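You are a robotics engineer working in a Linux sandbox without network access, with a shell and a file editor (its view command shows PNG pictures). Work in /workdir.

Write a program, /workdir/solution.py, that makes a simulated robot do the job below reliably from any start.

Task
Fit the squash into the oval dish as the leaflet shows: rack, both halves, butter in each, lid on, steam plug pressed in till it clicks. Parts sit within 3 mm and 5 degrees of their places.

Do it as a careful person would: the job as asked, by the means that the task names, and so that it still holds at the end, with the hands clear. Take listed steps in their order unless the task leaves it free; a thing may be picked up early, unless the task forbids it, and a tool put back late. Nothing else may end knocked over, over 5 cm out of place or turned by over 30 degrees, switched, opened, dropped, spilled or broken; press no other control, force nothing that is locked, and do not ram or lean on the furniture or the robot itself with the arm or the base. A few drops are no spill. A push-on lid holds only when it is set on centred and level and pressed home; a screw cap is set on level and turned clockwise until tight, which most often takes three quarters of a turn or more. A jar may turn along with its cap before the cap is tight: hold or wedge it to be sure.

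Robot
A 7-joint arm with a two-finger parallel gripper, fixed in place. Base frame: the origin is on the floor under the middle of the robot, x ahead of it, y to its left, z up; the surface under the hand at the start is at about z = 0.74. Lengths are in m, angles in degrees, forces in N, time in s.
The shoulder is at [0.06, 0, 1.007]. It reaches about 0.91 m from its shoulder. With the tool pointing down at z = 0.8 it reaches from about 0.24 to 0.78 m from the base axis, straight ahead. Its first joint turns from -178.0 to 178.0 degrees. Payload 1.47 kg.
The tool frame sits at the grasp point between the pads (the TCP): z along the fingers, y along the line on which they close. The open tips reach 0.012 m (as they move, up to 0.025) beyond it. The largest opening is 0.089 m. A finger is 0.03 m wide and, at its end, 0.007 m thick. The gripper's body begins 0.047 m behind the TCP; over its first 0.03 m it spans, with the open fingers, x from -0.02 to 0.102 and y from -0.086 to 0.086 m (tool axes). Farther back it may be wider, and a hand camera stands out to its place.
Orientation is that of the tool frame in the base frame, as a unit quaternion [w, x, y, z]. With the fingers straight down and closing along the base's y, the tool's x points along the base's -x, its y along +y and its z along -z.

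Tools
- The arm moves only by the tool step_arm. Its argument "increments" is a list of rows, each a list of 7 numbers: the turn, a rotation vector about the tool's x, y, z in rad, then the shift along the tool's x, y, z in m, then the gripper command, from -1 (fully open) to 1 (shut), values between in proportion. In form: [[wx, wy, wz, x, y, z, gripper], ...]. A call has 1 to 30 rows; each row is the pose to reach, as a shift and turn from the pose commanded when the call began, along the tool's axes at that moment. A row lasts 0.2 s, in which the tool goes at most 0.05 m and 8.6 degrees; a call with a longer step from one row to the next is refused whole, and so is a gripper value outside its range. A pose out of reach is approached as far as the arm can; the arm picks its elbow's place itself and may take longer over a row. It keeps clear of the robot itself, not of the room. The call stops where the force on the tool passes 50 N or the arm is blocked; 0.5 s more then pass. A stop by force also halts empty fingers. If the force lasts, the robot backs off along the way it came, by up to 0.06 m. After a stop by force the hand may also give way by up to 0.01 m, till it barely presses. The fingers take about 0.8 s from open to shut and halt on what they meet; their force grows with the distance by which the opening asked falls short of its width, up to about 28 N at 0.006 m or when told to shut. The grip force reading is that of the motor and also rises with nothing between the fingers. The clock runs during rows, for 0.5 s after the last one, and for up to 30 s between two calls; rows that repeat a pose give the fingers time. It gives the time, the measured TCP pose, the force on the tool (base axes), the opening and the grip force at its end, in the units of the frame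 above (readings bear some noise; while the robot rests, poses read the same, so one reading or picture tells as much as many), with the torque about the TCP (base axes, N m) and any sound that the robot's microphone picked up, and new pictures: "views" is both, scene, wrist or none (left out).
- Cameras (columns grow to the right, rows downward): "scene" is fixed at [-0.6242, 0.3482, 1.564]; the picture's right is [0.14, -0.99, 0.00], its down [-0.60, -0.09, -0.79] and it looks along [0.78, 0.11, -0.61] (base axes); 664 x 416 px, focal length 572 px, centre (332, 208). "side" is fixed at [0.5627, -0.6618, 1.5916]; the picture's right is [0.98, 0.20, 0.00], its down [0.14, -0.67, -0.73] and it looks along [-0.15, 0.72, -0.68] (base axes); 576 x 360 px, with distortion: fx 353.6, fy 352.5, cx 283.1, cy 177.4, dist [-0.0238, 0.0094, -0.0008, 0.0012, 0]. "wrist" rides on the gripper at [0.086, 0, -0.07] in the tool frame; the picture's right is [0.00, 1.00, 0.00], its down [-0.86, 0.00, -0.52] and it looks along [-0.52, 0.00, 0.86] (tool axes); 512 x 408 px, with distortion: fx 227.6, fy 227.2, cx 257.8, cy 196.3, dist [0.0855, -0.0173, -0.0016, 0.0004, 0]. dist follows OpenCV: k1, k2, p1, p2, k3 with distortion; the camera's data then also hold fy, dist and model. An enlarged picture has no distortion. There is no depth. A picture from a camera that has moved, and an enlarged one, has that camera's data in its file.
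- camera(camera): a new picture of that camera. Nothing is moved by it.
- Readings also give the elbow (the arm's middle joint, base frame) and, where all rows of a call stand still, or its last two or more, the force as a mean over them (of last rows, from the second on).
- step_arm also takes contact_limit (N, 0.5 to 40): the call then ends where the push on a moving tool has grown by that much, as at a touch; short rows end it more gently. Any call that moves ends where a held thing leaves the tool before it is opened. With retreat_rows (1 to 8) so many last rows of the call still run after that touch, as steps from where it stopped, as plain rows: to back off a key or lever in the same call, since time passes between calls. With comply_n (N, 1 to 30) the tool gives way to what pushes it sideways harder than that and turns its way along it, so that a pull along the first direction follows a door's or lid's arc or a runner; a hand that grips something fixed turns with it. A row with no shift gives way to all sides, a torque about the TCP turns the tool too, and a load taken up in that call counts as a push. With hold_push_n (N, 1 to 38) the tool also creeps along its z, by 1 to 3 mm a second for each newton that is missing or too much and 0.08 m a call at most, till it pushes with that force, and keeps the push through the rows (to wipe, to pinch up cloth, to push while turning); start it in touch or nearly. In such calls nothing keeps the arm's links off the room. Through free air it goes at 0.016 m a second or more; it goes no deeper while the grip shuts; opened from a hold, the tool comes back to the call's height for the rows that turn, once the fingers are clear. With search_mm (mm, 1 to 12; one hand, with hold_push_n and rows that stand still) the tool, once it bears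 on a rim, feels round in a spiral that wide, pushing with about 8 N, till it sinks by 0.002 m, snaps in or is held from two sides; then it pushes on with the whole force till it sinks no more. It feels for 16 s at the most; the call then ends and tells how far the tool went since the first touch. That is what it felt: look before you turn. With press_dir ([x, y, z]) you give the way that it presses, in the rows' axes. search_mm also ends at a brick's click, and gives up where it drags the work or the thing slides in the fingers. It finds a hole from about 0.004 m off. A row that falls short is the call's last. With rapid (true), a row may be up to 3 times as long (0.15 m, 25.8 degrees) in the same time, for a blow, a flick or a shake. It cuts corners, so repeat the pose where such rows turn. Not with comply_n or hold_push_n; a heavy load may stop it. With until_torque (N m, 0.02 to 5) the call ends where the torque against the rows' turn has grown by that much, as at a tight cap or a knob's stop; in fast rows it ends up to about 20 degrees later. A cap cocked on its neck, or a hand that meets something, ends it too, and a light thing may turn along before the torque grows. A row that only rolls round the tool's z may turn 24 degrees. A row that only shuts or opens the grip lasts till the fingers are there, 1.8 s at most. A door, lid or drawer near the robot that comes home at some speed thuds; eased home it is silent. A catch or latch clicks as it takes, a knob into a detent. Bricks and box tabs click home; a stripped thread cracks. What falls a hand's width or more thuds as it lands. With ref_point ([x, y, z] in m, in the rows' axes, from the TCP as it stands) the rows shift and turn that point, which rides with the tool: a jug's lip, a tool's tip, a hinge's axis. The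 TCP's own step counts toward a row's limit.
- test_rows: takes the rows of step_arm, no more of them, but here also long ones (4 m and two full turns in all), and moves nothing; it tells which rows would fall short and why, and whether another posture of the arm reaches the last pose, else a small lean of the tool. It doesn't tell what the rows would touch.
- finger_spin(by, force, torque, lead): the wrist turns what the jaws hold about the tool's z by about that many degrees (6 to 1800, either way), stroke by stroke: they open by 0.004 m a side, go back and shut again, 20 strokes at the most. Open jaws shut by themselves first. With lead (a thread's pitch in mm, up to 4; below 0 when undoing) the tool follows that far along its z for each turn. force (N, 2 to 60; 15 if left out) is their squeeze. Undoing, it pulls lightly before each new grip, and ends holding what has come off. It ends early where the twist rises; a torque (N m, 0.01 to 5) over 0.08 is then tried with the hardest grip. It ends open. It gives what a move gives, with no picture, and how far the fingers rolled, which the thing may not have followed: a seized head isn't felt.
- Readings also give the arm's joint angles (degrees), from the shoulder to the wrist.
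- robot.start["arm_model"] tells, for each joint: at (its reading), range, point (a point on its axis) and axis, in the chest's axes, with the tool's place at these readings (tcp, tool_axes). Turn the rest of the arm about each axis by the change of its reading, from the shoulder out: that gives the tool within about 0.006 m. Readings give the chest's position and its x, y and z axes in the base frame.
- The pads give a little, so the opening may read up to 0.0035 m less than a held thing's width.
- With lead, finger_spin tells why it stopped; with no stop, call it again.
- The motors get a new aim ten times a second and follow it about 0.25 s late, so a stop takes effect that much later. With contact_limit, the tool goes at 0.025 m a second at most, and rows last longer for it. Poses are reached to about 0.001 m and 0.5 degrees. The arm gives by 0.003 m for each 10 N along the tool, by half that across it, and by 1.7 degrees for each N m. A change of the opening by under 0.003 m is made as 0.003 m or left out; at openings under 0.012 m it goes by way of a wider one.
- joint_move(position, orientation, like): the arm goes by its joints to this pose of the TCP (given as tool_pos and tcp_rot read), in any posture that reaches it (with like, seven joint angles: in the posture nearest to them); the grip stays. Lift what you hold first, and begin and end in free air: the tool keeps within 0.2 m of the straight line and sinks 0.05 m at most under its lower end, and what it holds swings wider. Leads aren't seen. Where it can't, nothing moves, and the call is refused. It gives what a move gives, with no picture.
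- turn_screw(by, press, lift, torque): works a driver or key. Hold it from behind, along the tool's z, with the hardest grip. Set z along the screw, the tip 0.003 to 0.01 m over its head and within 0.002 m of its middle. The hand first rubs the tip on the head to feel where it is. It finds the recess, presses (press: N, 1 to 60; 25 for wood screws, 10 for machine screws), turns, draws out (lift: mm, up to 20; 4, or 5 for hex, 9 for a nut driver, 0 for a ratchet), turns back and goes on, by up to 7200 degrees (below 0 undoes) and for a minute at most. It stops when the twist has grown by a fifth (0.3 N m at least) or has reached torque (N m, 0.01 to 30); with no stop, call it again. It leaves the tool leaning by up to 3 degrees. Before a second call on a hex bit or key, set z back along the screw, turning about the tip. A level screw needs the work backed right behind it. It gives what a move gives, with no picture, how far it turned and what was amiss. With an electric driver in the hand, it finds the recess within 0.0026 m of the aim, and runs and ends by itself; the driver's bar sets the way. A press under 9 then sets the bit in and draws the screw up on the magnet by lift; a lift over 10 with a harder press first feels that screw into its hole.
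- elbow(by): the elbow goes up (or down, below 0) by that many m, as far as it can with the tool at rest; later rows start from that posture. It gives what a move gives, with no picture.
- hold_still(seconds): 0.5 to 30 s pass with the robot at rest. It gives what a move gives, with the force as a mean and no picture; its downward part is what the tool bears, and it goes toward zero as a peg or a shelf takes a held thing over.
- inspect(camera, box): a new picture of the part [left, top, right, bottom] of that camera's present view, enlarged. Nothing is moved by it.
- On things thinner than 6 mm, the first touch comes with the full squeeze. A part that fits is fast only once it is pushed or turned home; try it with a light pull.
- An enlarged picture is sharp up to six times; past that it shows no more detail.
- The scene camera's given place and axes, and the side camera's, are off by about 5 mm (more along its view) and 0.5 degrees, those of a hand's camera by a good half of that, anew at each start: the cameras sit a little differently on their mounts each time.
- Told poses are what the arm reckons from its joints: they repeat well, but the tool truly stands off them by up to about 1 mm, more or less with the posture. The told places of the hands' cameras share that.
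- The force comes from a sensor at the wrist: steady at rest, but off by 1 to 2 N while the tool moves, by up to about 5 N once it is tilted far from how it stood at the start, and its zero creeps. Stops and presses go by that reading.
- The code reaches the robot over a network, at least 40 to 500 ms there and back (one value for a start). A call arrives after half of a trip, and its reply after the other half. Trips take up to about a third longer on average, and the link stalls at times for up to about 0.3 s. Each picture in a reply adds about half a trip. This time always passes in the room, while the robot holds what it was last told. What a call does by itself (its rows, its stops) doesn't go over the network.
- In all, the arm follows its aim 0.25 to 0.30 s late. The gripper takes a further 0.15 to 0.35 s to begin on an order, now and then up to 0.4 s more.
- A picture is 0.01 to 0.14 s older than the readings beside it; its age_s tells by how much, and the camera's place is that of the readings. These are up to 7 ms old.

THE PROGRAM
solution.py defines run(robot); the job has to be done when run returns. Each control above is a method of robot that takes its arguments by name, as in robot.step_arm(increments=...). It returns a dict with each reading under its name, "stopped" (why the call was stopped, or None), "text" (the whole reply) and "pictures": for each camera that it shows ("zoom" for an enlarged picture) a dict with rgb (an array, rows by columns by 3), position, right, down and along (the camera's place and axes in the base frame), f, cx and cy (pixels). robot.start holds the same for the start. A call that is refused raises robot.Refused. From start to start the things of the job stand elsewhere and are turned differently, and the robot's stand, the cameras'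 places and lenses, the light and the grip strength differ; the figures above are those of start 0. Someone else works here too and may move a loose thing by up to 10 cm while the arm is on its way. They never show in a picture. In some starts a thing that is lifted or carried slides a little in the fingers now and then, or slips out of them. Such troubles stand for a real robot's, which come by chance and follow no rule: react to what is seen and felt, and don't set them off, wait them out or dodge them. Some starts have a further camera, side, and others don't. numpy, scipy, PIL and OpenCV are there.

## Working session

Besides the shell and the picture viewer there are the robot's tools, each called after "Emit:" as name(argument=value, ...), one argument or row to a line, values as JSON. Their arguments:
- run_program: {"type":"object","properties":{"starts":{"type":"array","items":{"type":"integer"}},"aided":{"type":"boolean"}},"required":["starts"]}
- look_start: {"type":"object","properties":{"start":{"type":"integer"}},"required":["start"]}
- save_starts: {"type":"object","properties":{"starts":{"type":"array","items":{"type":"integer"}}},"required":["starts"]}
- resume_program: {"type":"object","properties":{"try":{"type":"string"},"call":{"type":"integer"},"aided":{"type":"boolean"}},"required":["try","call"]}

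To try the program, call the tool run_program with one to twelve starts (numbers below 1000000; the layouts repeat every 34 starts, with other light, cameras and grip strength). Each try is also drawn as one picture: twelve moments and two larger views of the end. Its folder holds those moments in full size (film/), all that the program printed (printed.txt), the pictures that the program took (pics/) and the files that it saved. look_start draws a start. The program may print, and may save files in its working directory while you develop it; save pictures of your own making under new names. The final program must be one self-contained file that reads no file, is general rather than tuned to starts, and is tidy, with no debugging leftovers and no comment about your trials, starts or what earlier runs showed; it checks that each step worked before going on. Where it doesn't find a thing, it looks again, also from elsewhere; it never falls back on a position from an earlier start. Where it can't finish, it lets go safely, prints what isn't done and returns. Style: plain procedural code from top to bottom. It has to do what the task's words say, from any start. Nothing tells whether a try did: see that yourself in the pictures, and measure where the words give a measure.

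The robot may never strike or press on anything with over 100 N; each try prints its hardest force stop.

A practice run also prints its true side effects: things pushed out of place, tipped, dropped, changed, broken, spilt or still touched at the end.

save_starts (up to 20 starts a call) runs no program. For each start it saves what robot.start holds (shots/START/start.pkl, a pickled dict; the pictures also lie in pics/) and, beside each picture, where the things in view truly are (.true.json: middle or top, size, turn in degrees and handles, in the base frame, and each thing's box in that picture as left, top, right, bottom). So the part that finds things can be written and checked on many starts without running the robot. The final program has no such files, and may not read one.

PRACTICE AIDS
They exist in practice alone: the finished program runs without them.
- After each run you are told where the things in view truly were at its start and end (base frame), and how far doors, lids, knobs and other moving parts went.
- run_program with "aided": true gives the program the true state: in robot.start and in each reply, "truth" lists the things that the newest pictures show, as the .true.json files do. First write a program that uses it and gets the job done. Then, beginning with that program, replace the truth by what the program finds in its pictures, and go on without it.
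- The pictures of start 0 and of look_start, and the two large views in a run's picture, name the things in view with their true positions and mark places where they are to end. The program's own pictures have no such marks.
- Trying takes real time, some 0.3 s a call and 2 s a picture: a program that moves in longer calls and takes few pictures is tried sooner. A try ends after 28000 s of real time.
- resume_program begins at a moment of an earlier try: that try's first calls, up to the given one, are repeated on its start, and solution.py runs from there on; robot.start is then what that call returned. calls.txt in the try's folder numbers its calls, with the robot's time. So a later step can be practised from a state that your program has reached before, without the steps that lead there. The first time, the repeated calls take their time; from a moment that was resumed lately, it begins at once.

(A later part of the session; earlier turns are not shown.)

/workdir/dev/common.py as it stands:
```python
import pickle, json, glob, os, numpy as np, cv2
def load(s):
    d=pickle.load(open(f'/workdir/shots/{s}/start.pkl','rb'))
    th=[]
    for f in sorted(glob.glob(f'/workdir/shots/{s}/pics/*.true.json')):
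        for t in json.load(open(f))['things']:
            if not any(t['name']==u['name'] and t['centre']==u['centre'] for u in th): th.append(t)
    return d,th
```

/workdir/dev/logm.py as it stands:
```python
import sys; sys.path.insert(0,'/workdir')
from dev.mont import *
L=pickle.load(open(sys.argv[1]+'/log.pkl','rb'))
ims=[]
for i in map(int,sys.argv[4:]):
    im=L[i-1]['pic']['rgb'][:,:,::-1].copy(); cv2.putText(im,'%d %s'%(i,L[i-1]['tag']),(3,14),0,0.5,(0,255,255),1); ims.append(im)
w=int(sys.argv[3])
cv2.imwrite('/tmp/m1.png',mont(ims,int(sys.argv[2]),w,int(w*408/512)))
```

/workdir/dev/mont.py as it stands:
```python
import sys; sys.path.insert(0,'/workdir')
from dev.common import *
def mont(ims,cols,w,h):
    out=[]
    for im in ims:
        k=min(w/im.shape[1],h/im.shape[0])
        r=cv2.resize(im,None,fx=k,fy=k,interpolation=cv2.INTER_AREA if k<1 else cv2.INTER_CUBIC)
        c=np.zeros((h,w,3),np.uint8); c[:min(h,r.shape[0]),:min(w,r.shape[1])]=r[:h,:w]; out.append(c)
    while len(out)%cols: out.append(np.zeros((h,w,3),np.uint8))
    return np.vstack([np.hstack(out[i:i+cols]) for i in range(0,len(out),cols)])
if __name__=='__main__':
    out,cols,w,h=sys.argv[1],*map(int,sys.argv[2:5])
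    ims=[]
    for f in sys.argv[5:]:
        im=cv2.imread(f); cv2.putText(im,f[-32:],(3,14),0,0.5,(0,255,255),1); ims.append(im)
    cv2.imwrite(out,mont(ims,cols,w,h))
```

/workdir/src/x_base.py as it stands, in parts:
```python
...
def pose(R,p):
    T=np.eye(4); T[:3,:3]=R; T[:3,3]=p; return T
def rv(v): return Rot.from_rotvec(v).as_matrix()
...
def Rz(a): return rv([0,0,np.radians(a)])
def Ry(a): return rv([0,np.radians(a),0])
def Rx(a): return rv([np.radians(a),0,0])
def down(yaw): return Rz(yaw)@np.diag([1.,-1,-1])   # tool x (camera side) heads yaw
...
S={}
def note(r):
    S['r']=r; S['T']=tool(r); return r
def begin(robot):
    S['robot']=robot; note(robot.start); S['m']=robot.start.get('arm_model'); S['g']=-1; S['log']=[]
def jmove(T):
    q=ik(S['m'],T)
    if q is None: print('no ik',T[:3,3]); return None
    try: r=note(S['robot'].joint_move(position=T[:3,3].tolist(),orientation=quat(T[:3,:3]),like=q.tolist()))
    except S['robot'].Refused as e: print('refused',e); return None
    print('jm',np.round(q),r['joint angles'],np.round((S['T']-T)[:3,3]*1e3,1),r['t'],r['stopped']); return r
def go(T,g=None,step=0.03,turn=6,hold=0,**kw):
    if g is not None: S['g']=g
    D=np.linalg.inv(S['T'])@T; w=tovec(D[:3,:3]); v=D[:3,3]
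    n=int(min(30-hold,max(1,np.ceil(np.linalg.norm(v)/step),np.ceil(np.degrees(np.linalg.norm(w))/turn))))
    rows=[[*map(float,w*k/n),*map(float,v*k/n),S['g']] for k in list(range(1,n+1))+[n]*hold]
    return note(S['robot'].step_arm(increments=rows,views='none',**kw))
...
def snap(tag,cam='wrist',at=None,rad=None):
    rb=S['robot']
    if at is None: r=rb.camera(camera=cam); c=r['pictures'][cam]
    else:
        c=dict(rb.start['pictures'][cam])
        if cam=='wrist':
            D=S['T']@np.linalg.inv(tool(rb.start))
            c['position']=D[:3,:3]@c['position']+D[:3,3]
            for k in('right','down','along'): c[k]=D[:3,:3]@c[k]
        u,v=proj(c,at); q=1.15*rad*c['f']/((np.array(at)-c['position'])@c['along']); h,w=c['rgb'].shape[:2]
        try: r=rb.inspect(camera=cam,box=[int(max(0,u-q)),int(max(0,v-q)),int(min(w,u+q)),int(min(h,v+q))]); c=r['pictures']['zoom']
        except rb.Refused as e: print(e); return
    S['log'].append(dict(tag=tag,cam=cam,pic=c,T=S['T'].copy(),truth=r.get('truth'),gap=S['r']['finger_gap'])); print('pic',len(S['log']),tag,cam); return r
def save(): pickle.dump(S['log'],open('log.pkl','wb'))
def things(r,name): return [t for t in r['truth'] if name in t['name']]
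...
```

View /tmp/m1.png

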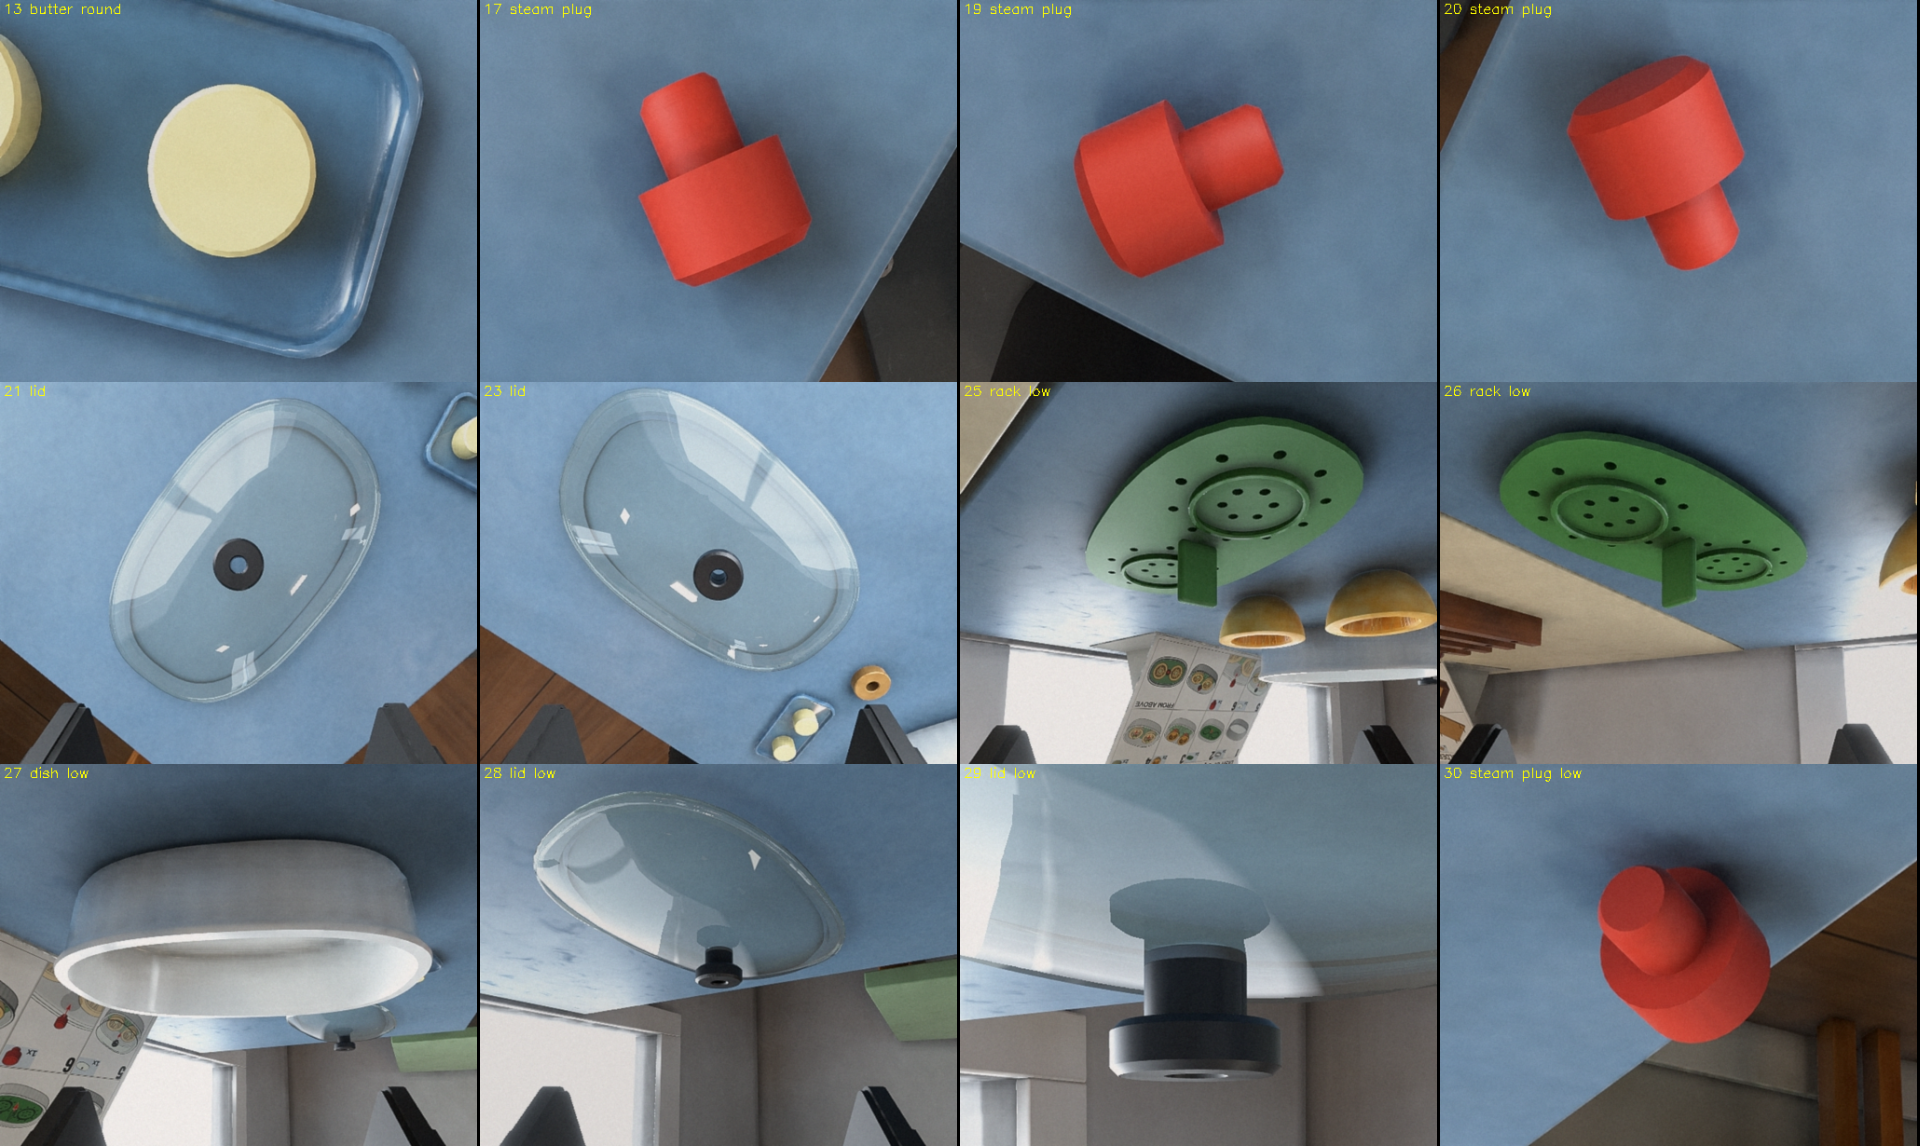

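```bash
cd /workdir; cat > dev/geo.py <<'E'
import sys; sys.path.insert(0,'/workdir')
from dev.mont import *
from scipy.optimize import least_squares
exec(open('/workdir/src/x_base.py').read())
def vec2T(x): return pose(rv(x[3:6]),x[:3])
def camT(c,corr=np.zeros(6)):
    return pose(np.column_stack([c['right'],c['down'],c['along']]),c['position'])@vec2T(corr)
def project(c,P,corr=np.zeros(6)):
    T=camT(c,corr); d=(P-T[:3,3])@T[:3,:3]; x=d[...,0]/d[...,2]; y=d[...,1]/d[...,2]
    k1,k2,p1,p2,k3=c.get('dist',np.zeros(5)); r=x*x+y*y; s=1+k1*r+k2*r*r
    return np.stack([c['cx']+c['f']*(x*s+2*p1*x*y+p2*(r+2*x*x))-.5,c['cy']+c.get('fy',c['f'])*(y*s+p1*(r+2*y*y)+2*p2*x*y)-.5],-1)
def ortho(c,T,hx,hy,res,corr=np.zeros(6)):
    xs=np.arange(-hx,hx+res/2,res); ys=np.arange(-hy,hy+res/2,res); X,Y=np.meshgrid(xs,ys)
    P=T[:3,3]+X[...,None]*T[:3,0]+Y[...,None]*T[:3,1]; uv=project(c,P,corr).astype(np.float32)
    return cv2.remap(c['rgb'],uv[...,0],uv[...,1],cv2.INTER_CUBIC)
def grid(im,hx,hy,res,step):
    im=im[:,:,::-1].copy(); o=im.copy()
    for v in np.arange(-int(hx/step),int(hx/step)+1)*step:
        u=int(round((v+hx)/res)); cv2.line(o,(u,0),(u,9999),(0,0,255) if v==0 else (255,255,255),1); cv2.putText(im,'%d'%round(v*1e3),(u,10),0,.35,(0,255,255))
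    for v in np.arange(-int(hy/step),int(hy/step)+1)*step:
        u=int(round((v+hy)/res)); cv2.line(o,(0,u),(9999,u),(0,0,255) if v==0 else (255,255,255),1); cv2.putText(im,'%d'%round(v*1e3),(0,u),0,.35,(0,255,255))
    return cv2.addWeighted(im,.7,o,.3,0)
E
python3 - <<'E'
from dev.geo import *
L=pickle.load(open('runs/004_start4/log.pkl','rb'))
T=pose(Rz(-120),[.626,.01,.752])
cv2.imwrite('/tmp/m1.png',mont([grid(ortho(L[i-1]['pic'],T,.14,.085,.0003),.14,.085,.0003,.02) for i in (1,4,25,26)],2,934,567))
E
```

```text
(no output)
```

View /tmp/m1.png

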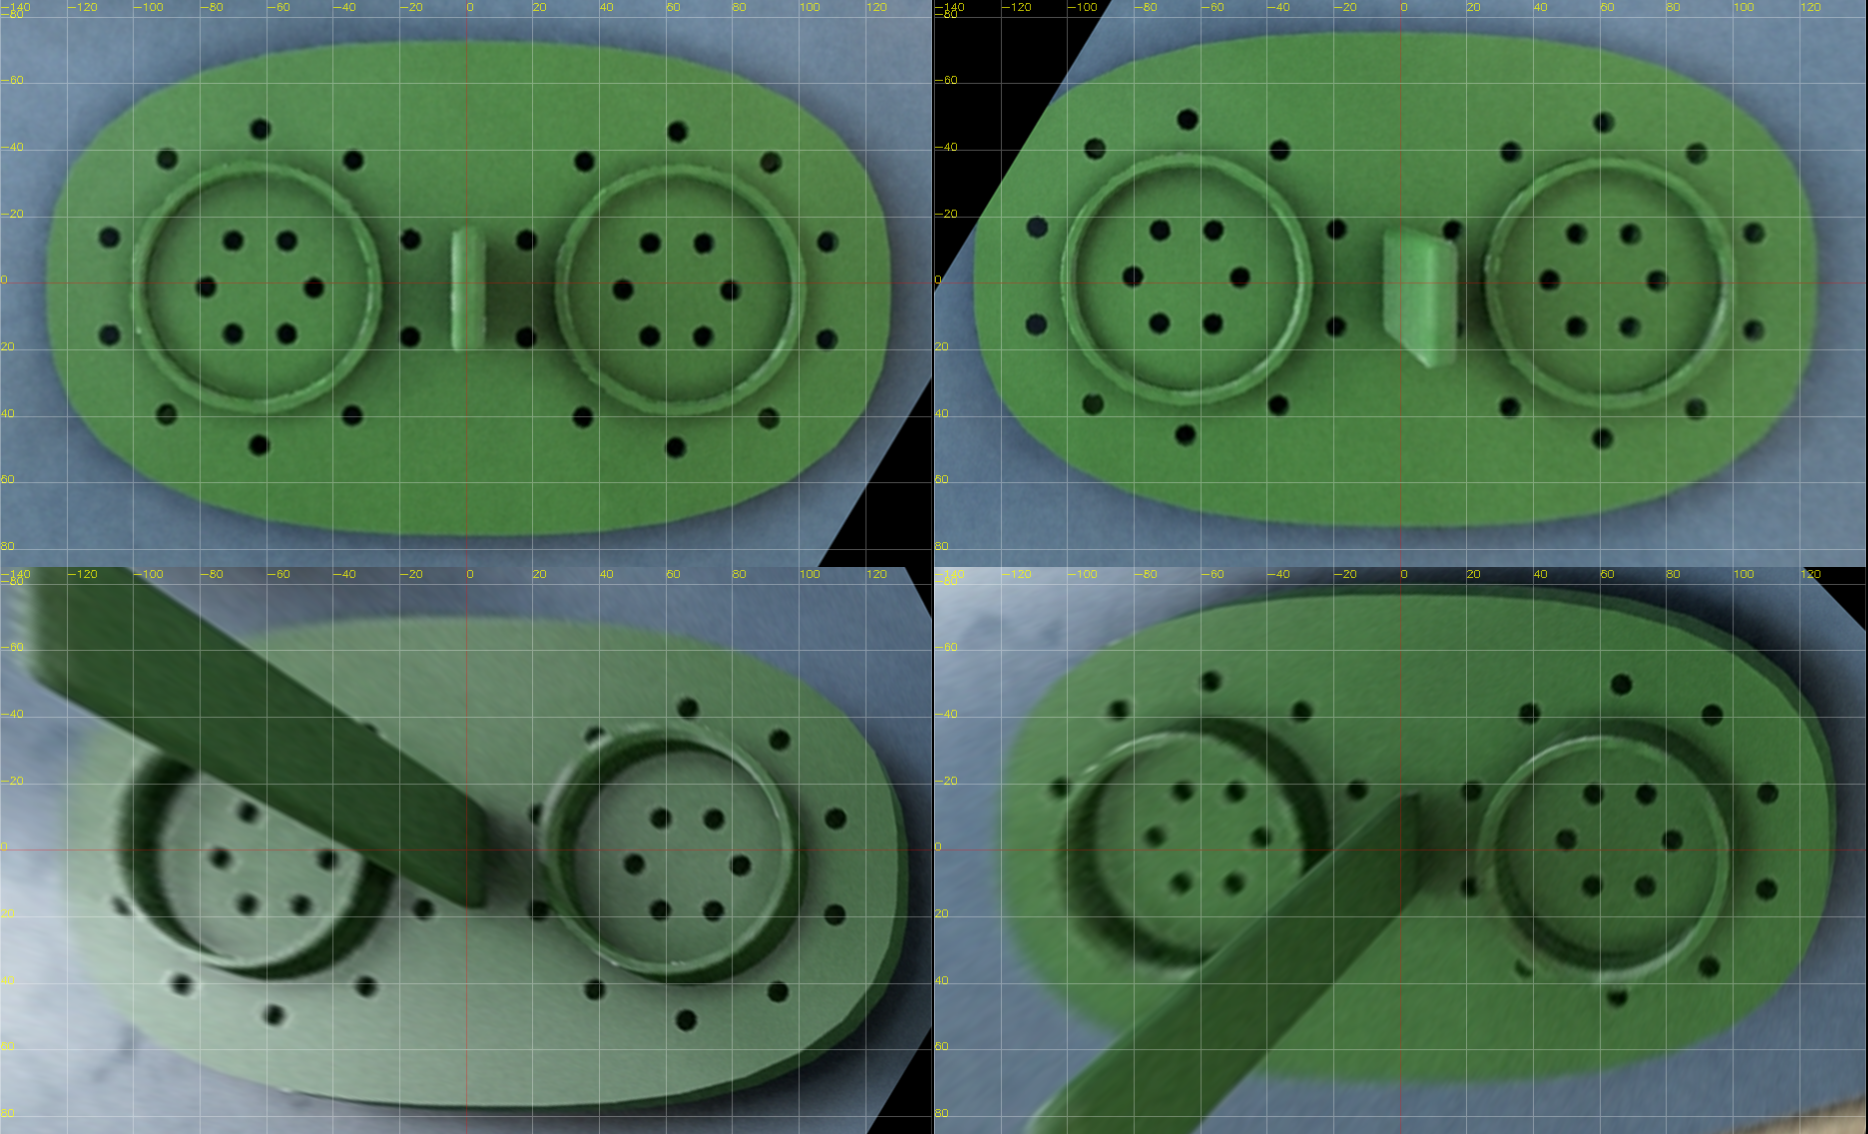

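```bash
cd /workdir; cat > dev/cal1.py <<'E'
from dev.geo import *
L=pickle.load(open('runs/004_start4/log.pkl','rb'))
def holes(d=.062,r1=.016,r2=.047):
    return np.array([[s*d+r*np.cos(a),r*np.sin(a),0] for s in(-1,1) for r,A in((r1,np.arange(0,360,60)),(r2,np.arange(18,360,36))) for a in np.radians(A)])
def app(T,P): return P@T[:3,:3].T+T[:3,3]
x=np.r_[np.zeros(6),.626,.01,.752,-120,.062,.016,.047,0,0]
for it in range(3):
    T=pose(Rz(x[9]),x[6:9]); obs=[]
    for i in (1,2,3,4,25,26):
        c=L[i-1]['pic']; res=.0003; im=ortho(c,T,.135,.075,res,x[:6])[...,1].astype(np.float32)
        bg=cv2.medianBlur(im.astype(np.uint8),51).astype(np.float32)+1
        n,lab,st,cen=cv2.connectedComponentsWithStats((im<.55*bg).astype(np.uint8))
        H=holes(*x[10:13])
        for k in range(1,n):
            p=np.r_[cen[k]*res-[.135,.075],0]; a=st[k,4]*res*res*1e6
            j=np.argmin(np.linalg.norm(H-p,axis=1))
            if 20<a<40 and max(st[k,2:4])*res<.0085 and np.linalg.norm(H[j]-p)<(.007 if it==0 else .0015): obs.append((i,j,project(c,app(T,p),x[:6])))
    def f(x):
        P=app(pose(Rz(x[9]),x[6:9]),holes(*x[10:13]))
        return np.concatenate([project(L[i-1]['pic'],P[j],x[:6])+x[13:15]-uv for i,j,uv in obs])
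    r=least_squares(f,x,x_scale=np.r_[[1e-3]*9,.1,[1e-3]*3,1,1],loss='soft_l1',f_scale=.3); x=r.x
    print(len(obs),np.round(x[:3]*1e3,2),np.round(np.degrees(x[3:6]),3),np.round(x[6:],5),r.fun.std())
for i in (1,2,3,4,25,26):
    e=r.fun.reshape(-1,2)[[o[0]==i for o in obs]]; print(i,len(e),e.mean(0).round(2),e.std(0).round(2),L[i-1]['pic']['f'])
np.save('/tmp/corr4.npy',x[:6])
E
python3 -m dev.cal1
```

```text
171 [2.4  1.43 6.52] [ 0.343 -0.411  0.119] [ 6.2637000e-01  1.0170000e-02  7.5120000e-01 -1.1990184e+02
  6.1570000e-02  1.5870000e-02  4.6700000e-02  6.1030000e-02
 -5.1718000e-01] 0.14793440685686954
168 [2.4  1.59 5.86] [ 0.343 -0.415  0.125] [ 6.2637000e-01  1.0170000e-02  7.5117000e-01 -1.1990929e+02
  6.1720000e-02  1.5910000e-02  4.6810000e-02  3.4620000e-02
 -5.2311000e-01] 0.1471471016302052
167 [2.39 1.56 6.01] [ 0.346 -0.411  0.125] [ 6.263700e-01  1.017000e-02  7.511700e-01 -1.199075e+02  6.169000e-02
  1.590000e-02  4.678000e-02  5.157000e-02 -5.194600e-01] 0.14863361199036032
1 32 [ 0.21 -0.08] [0.13 0.08] 357.7
2 29 [-0.07 -0.02] [0.07 0.09] 227.6
3 32 [-0.08  0.09] [0.06 0.13] 358.6
4 31 [0.15 0.03] [0.09 0.11] 357.4
25 22 [-0.22  0.04] [0.07 0.08] 412.3
26 21 [-0.04 -0.07] [0.08 0.12] 410.6
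```

```bash
cd /workdir; cat >> dev/cal1.py <<'E'
for off in ((0,0),(.5,.5),(0,-.5)):
    g=lambda y:f(np.r_[y,.062,.016,.047,off])
    r=least_squares(g,x[:10],x_scale=np.r_[[1e-3]*9,.1],loss='soft_l1',f_scale=.3); y=r.x
    print(off,np.round(y[:3]*1e3,2),np.round(np.degrees(y[3:6]),3),np.round(y[6:],5),r.fun.std())
    if off==(0,0): np.save('/tmp/corr4.npy',y[:6])
E
python3 -m dev.cal1 | tail -3
python3 - <<'E'
from dev.geo import *
L=pickle.load(open('runs/004_start4/log.pkl','rb')); k=np.load('/tmp/corr4.npy')
def top(i,T,hx,hy,res,step): return grid(ortho(L[i-1]['pic'],T,hx,hy,res,k),hx,hy,res,step)
def side(i,p,hx,hy,res,step,yaw=None):
    c=L[i-1]['pic']; d=np.array(p)-c['position']; a=np.degrees(np.arctan2(d[1],d[0]))-90 if yaw is None else yaw
    print(i,'elev',np.degrees(np.arctan2(-d[2],np.hypot(*d[:2]))))
    return top(i,pose(Rz(a)@Rx(-90),p),hx,hy,res,step)
ims=[top(9,pose(Rz(24),[.379,.366,.814]),.155,.1,.00033,.02),top(21,pose(Rz(140),[.07,.65,.75]),.155,.1,.00033,.02),
side(29,[.07,.65,.781],.0465,.03,.0001,.005),side(25,[.549,.187,.76],.062,.04,.000133,.01),
top(17,pose(Rz(8),[.142,.298,.751]),.031,.02,.000066,.002),top(5,pose(Rz(-45),[.444,.11,.791]),.093,.06,.0002,.01)]
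cv2.imwrite('/tmp/m1.png',mont(ims,2,940,607))
E
```

```text
(0, 0) [2.3  1.98 4.49] [ 0.272 -0.396  0.114] [ 6.2640000e-01  1.0180000e-02  7.5116000e-01 -1.1989154e+02] 0.1579156573626572
(0.5, 0.5) [2.37 2.12 4.29] [ 0.212 -0.342  0.15 ] [ 6.2640000e-01  1.0200000e-02  7.5121000e-01 -1.1992573e+02] 0.18724104816829457
(0, -0.5) [2.37 1.87 4.67] [ 0.338 -0.412  0.121] [ 6.2638000e-01  1.0170000e-02  7.5111000e-01 -1.1990162e+02] 0.1496364127488021
29 elev 8.943807606659872
25 elev 14.689896954002053
```

View /tmp/m1.png

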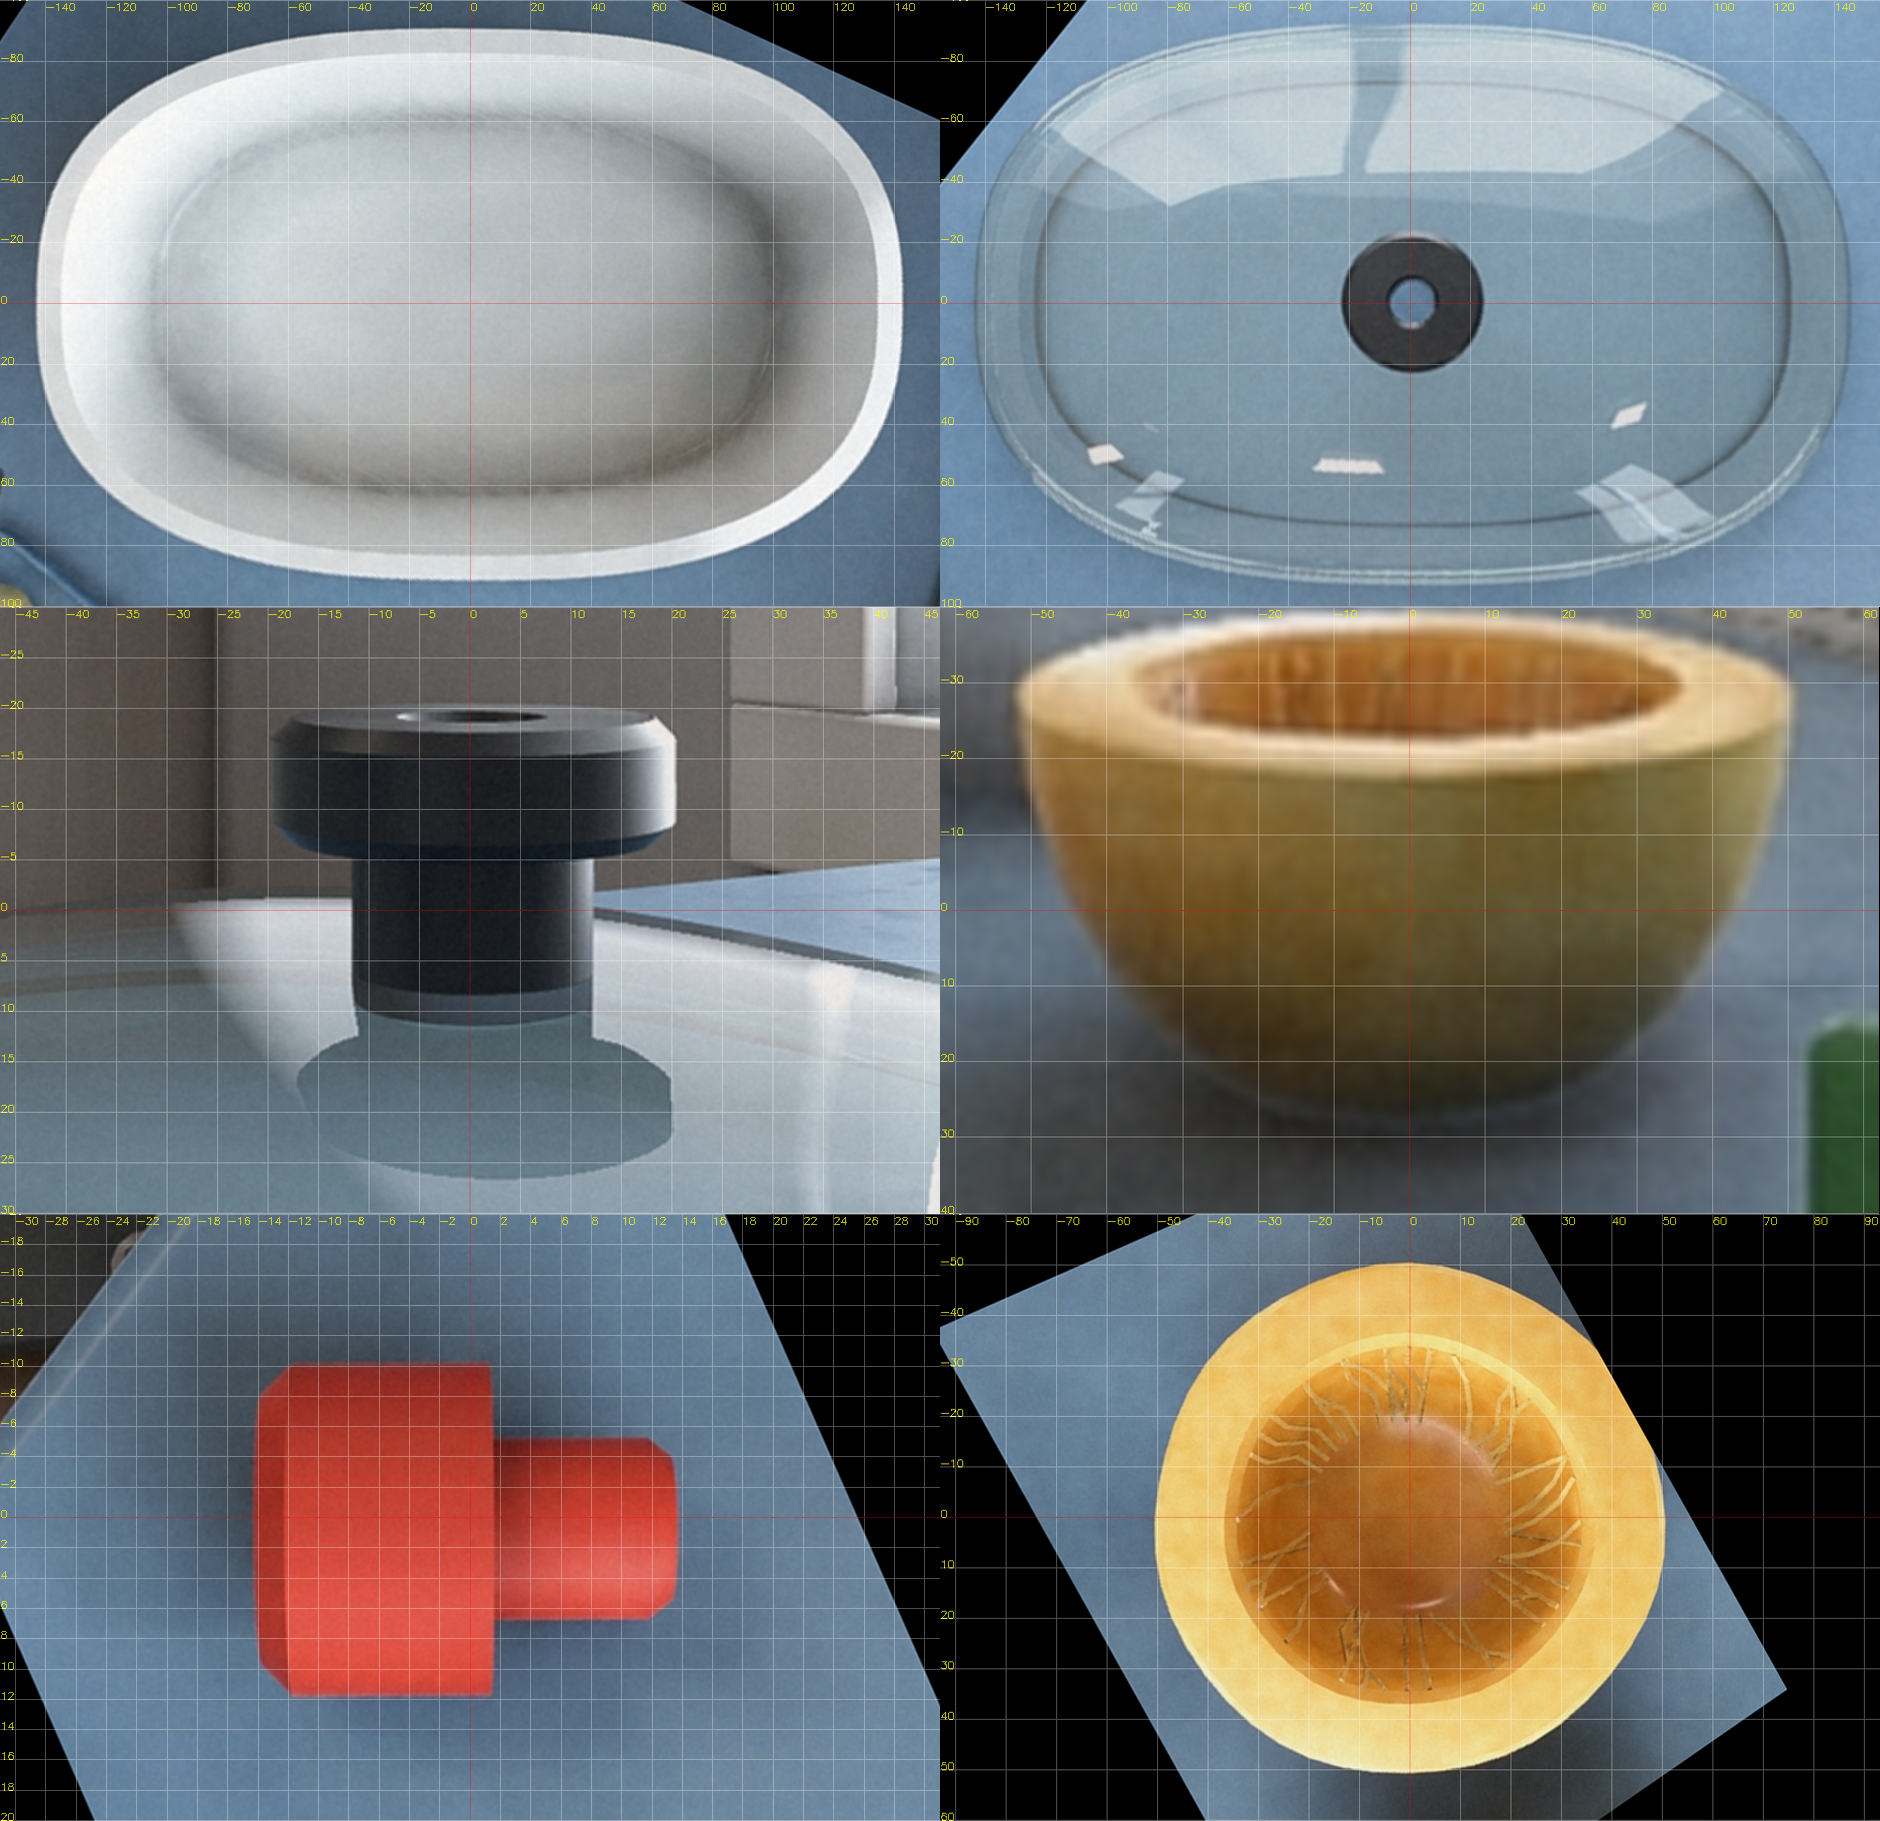

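```bash
cd /workdir
cat > src/e2.py <<'E'
def G(gap): return float(np.clip(1-2*gap/0.089,-1,1))
def rep(tag,r): print(tag,r['t'],r['tool_pos'],'F',r['force'],'M',r['torque'],'gap',r['finger_gap'],r['grasp_force'],r['stopped'],[l for l in r['text'].split('\n') if l.split(':')[0] not in('t','tool_pos','tcp_rot','force','torque','finger_gap','grasp_force','joint angles','elbow','chest position','chest axes',"joints allow a turn about the tool's z of")])
def grip(gap):
    S['g']=G(gap); r=note(S['robot'].step_arm(increments=[[0,0,0,0,0,0,S['g']]]*3,views='none')); rep('grip',r)
def at(T,z): T=T.copy(); T[2,3]=z; return T
def tr(r,n): print('   truth',[(t['centre'],t['yaw'],t['tilt'],t['foot_top_z']) for t in things(r,n)])
def run(robot):
    begin(robot); s=robot.start
    D=things(s,'dish')[0]; dc=np.array(D['centre']); dy=D['yaw']; ax=Rz(dy)[:,0]
    def cycle(name,Tg,gap0,gap1,Tp,gap2,zc,lim=4):
        jmove(at(Tg,.93)); go(at(Tg,Tg[2,3]+.06),G(gap0),hold=3); snap(name+' pre'); rep('down',go(Tg,step=.01)); go(Tg); snap(name+' at')
        grip(gap1); tr(snap(name+' shut'),name); rep('lift',go(at(Tg,zc),step=.015,hold=3)); tr(snap(name+' lifted'),name)
        rep('carry',go(at(Tp,zc),step=.02,hold=3)); go(at(Tp,zc)); tr(snap(name+' hover'),name)
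        rep('near',go(at(Tp,Tp[2,3]+.01),step=.005,contact_limit=lim)); tr(snap(name+' near'),name)
        rep('set',go(at(Tp,Tp[2,3]-.008),step=.001,contact_limit=lim)); tr(snap(name+' set'),name)
        grip(gap2); rep('away',go(at(S['T'],.92),step=.01)); tr(snap(name+' done'),name)
    t=things(s,'rack')[0]
    cycle('rack',pose(down(t['yaw']+90),[*t['centre'][:2],.795]),.04,0,pose(down(dy+90),[*dc[:2],.80]),.03,.885)
    for t,sg in zip(things(s,'squash half'),(-1,1)):
        def wall(c,h,ztop):
            R=down(h)@Rx(-10); y=down(h)[:,1]   # squash centre lies on +y of the tool
            print('z axis . y',R[:,2]@y)
            return pose(R,np.r_[c[:2],ztop-.008]-y*.040-R[:,2]*.017)
        cycle('squash half',wall(t['centre'],20,.79),.042,.008,wall(dc+sg*.062*ax,dy,.806),.03,.89)
    for t,sg in zip(things(s,'butter round'),(-1,1)):
        cycle('butter round',pose(down(64),[*t['centre'][:2],.762-.008+.0247]),.04,.024,pose(down(64),[*(dc+sg*.062*ax)[:2],.77+.018-.008+.0247]),.033,.865,lim=2.5)
    t=things(s,'lid')[0]
    cycle('lid',pose(down(40),[*t['centre'][:2],.806]),.06,0,pose(down(40+dy-t['yaw']+180),[*dc[:2],.876]),.06,.90)
    t=things(s,'steam plug')[0]; a=Rz(t['yaw'])[:,0]; head=np.array(t['centre'])-a*.005
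    R=down(t['yaw'])@Ry(45); print(R)
    Tg=pose(R,head-R@np.array([-.008,0,.018]))
    jmove(at(Tg,.93)); go(at(Tg,Tg[2,3]+.05),G(.04),hold=3); snap('plug pre'); rep('down',go(Tg,step=.004,contact_limit=4)); snap('plug at'); grip(0)
    rep('lift',go(at(Tg,.96),step=.015)); tr(snap('plug lifted'),'steam plug'); snap('plug z',at=S['T'][:3]@[-.003,0,.022,1],rad=.025)
    R=down(-70)@Ry(-45); Tp=pose(R,np.r_[dc[:2],.87+.0065]-R@np.array([-.008,0,.018]))
    jmove(at(Tp,.98)); go(at(Tp,Tp[2,3]+.022),step=.01); go(at(Tp,Tp[2,3]+.02)); tr(snap('plug hover'),'steam plug'); snap('plug z',at=np.r_[dc[:2],.88],rad=.03)
    rep('ins',go(Tp,step=.001,contact_limit=5)); tr(snap('plug z',at=np.r_[dc[:2],.88],rad=.03),'steam plug')
    for cam in('scene','side'): snap('gripper',cam,at=S['T'][:3]@[0,0,-.08,1],rad=.17)
    grip(.05); go(at(S['T'],.98),step=.01)
    T=pose(down(40),[*dc[:2],.96]); jmove(T); tr(snap('plug top'),'steam plug'); grip(0); go(at(T,.925)); snap('press pre')
    rep('touch',go(at(T,.90),step=.001,contact_limit=3))
    for i in range(12):
        r=note(robot.step_arm(increments=[[0,0,0,0,0,.0012,1]]*3,views='none')); rep('press',r)
        if r['force'][2]>38: break
    go(at(T,.96)); grip(.089); tr(snap('end'),'steam plug')
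    for cam in('scene','side'): snap('gripper',cam,at=S['T'][:3]@[0,0,-.08,1],rad=.17)
    save()
E
cat src/x_base.py src/e2.py > solution.py; sed -i "s/; print('pic',len(S\['log'\]),tag,cam)//" solution.py
```

```text
(no output)
```

Emit:
run_program(
  starts=[4],
  aided=true,
)

```text
start 4: the program ran to its end; ended at 229 s after 163 calls; force stops 0; side effects: none; picture: runs/005_start4/film.png
truly, at the start (base frame, m): oval dish middle [0.379, 0.366, 0.777], turned 24.0 degrees; steaming rack middle [0.626, 0.01, 0.77], turned -120.0 degrees; small squash half middle [0.444, 0.11, 0.765], turned -45.0 degrees; herb butter round middle [0.147, 0.406, 0.753], turned -26.0 degrees; small squash half middle [0.549, 0.187, 0.765], turned -145.0 degrees; herb butter round middle [0.169, 0.45, 0.753], turned -26.0 degrees; domed lid middle [0.07, 0.65, 0.77], turned 140.0 degrees; steam plug middle [0.142, 0.298, 0.751], turned 8.0 degrees; squash leaflet middle [0.625, 0.575, 0.873], turned -49.0 degrees
truly, at the end (base frame, m): oval dish middle [0.379, 0.366, 0.777], turned 24.0 degrees; steaming rack middle [0.379, 0.367, 0.776], turned 24.0 degrees; small squash half middle [0.456, 0.026, 0.765], turned -46.0 degrees; herb butter round middle [0.322, 0.341, 0.767], turned -27.0 degrees; small squash half middle [0.435, 0.393, 0.783], turned -141.0 degrees; herb butter round middle [0.436, 0.392, 0.787], turned -27.0 degrees; domed lid middle [0.38, 0.367, 0.837], turned -156.0 degrees; steam plug middle [0.379, 0.367, 0.871], turned -77.0 degrees; plug stand middle [0.239, 0.504, 0.747], turned -45.0 degrees; butter saucer middle [0.158, 0.428, 0.744], turned 64.0 degrees; squash leaflet middle [0.625, 0.575, 0.873],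 turned -49.0 degrees
.07, 0.5, 2.04]']
jm [ 49.   3.   0. 114.   0.  62.   9.] [38.3, 3.5, 10.9, 114.0, -0.8, 62.5, 9.3] [ 0.4 -0.3  0.3] 203.3 None
   truth [([0.379, 0.367, 0.871], -77.0, 0, [0.857, 0.884])]
grip 205.4 [0.3789, 0.3666, 0.9603] F [0.2, 0.1, 0.1] M [0.0, 0.04, 0.0] gap 0.0 21.2 None ['mean force: [0.06, 0.15, 0.26]']
touch 210.9 [0.3795, 0.3661, 0.9087] F [0.0, -0.1, 0.8] M [-0.01, 0.02, 0.0] gap 0.0 22.4 stopped in row 19: the force on the tool changed by as much as was asked; the commanded pose now lies on the row's line, as far along as the tool got ["stopped in row 19: the force on the tool changed by as much as was asked; the commanded pose now lies on the row's line, as far along as the tool got"]
press 212.1 [0.3797, 0.3663, 0.9087] F [0.4, 0.3, 2.7] M [0.02, 0.03, 0.01] gap 0.0 22.1 None ['mean force: [0.1, 0.23, 2.45]']
press 213.3 [0.3798, 0.3664, 0.9087] F [-0.3, -0.2, 4.8] M [-0.04, 0.03, 0.0] gap 0.0 22.2 None ['mean force: [-0.37, -0.31, 4.65]']
press 214.5 [0.3798, 0.3665, 0.9086] F [-0.8, -1.1, 6.6] M [-0.05, 0.08, 0.01] gap 0.0 22.3 None ['mean force: [-0.99, -1.04, 6.49]']
press 215.7 [0.38, 0.3665, 0.9084] F [-1.9, -1.8, 9.9] M [-0.09, 0.03, 0.01] gap 0.0 22.0 None ['mean force: [-1.74, -1.75, 9.8]']
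press 216.9 [0.3799, 0.3664, 0.9083] F [-1.9, -1.2, 11.5] M [-0.09, 0.09, 0.01] gap 0.0 22.5 None ['mean force: [-2.09, -1.56, 11.28]']
press 218.2 [0.38, 0.3664, 0.9083] F [-2.4, -1.9, 13.0] M [-0.08, 0.1, 0.01] gap 0.0 22.2 None ['mean force: [-2.56, -1.96, 12.95]']
press 219.4 [0.38, 0.3664, 0.9083] F [-3.1, -2.6, 14.5] M [-0.09, 0.11, 0.01] gap 0.0 21.8 None ['mean force: [-3.11, -2.56, 14.71]']
press 220.6 [0.3799, 0.3665, 0.9083] F [-2.3, -3.1, 16.0] M [-0.12, 0.09, 0.01] gap 0.0 22.1 None ['mean force: [-2.42, -3.21, 15.95]']
press 221.8 [0.38, 0.3665, 0.9082] F [-4.3, -3.8, 18.2] M [-0.15, 0.12, 0.01] gap 0.0 22.5 None ['mean force: [-4.14, -3.91, 18.12]']
press 223.0 [0.38, 0.3665, 0.9082] F [-5.2, -5.5, 21.8] M [-0.15, 0.21, 0.02] gap 0.0 22.2 None ['mean force: [-5.17, -5.24, 21.51]']
press 224.2 [0.38, 0.3666, 0.9081] F [-5.0, -5.6, 23.1] M [-0.24, 0.13, 0.01] gap 0.0 22.3 None ['mean force: [-4.79, -5.92, 23.09]']
press 225.4 [0.38, 0.3666, 0.9081] F [-4.9, -6.7, 24.9] M [-0.19, 0.23, 0.01] gap 0.0 22.0 None ['mean force: [-5.24, -6.48, 24.77]']
grip 228.6 [0.3784, 0.3654, 0.9462] F [0.2, 0.2, 0.4] M [-0.03, 0.03, 0.0] gap 0.0888 0.1 None ['mean force: [-0.04, 0.1, 0.3]']
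   truth [([0.379, 0.367, 0.871], -77.0, 0, [0.857, 0.884])]
```

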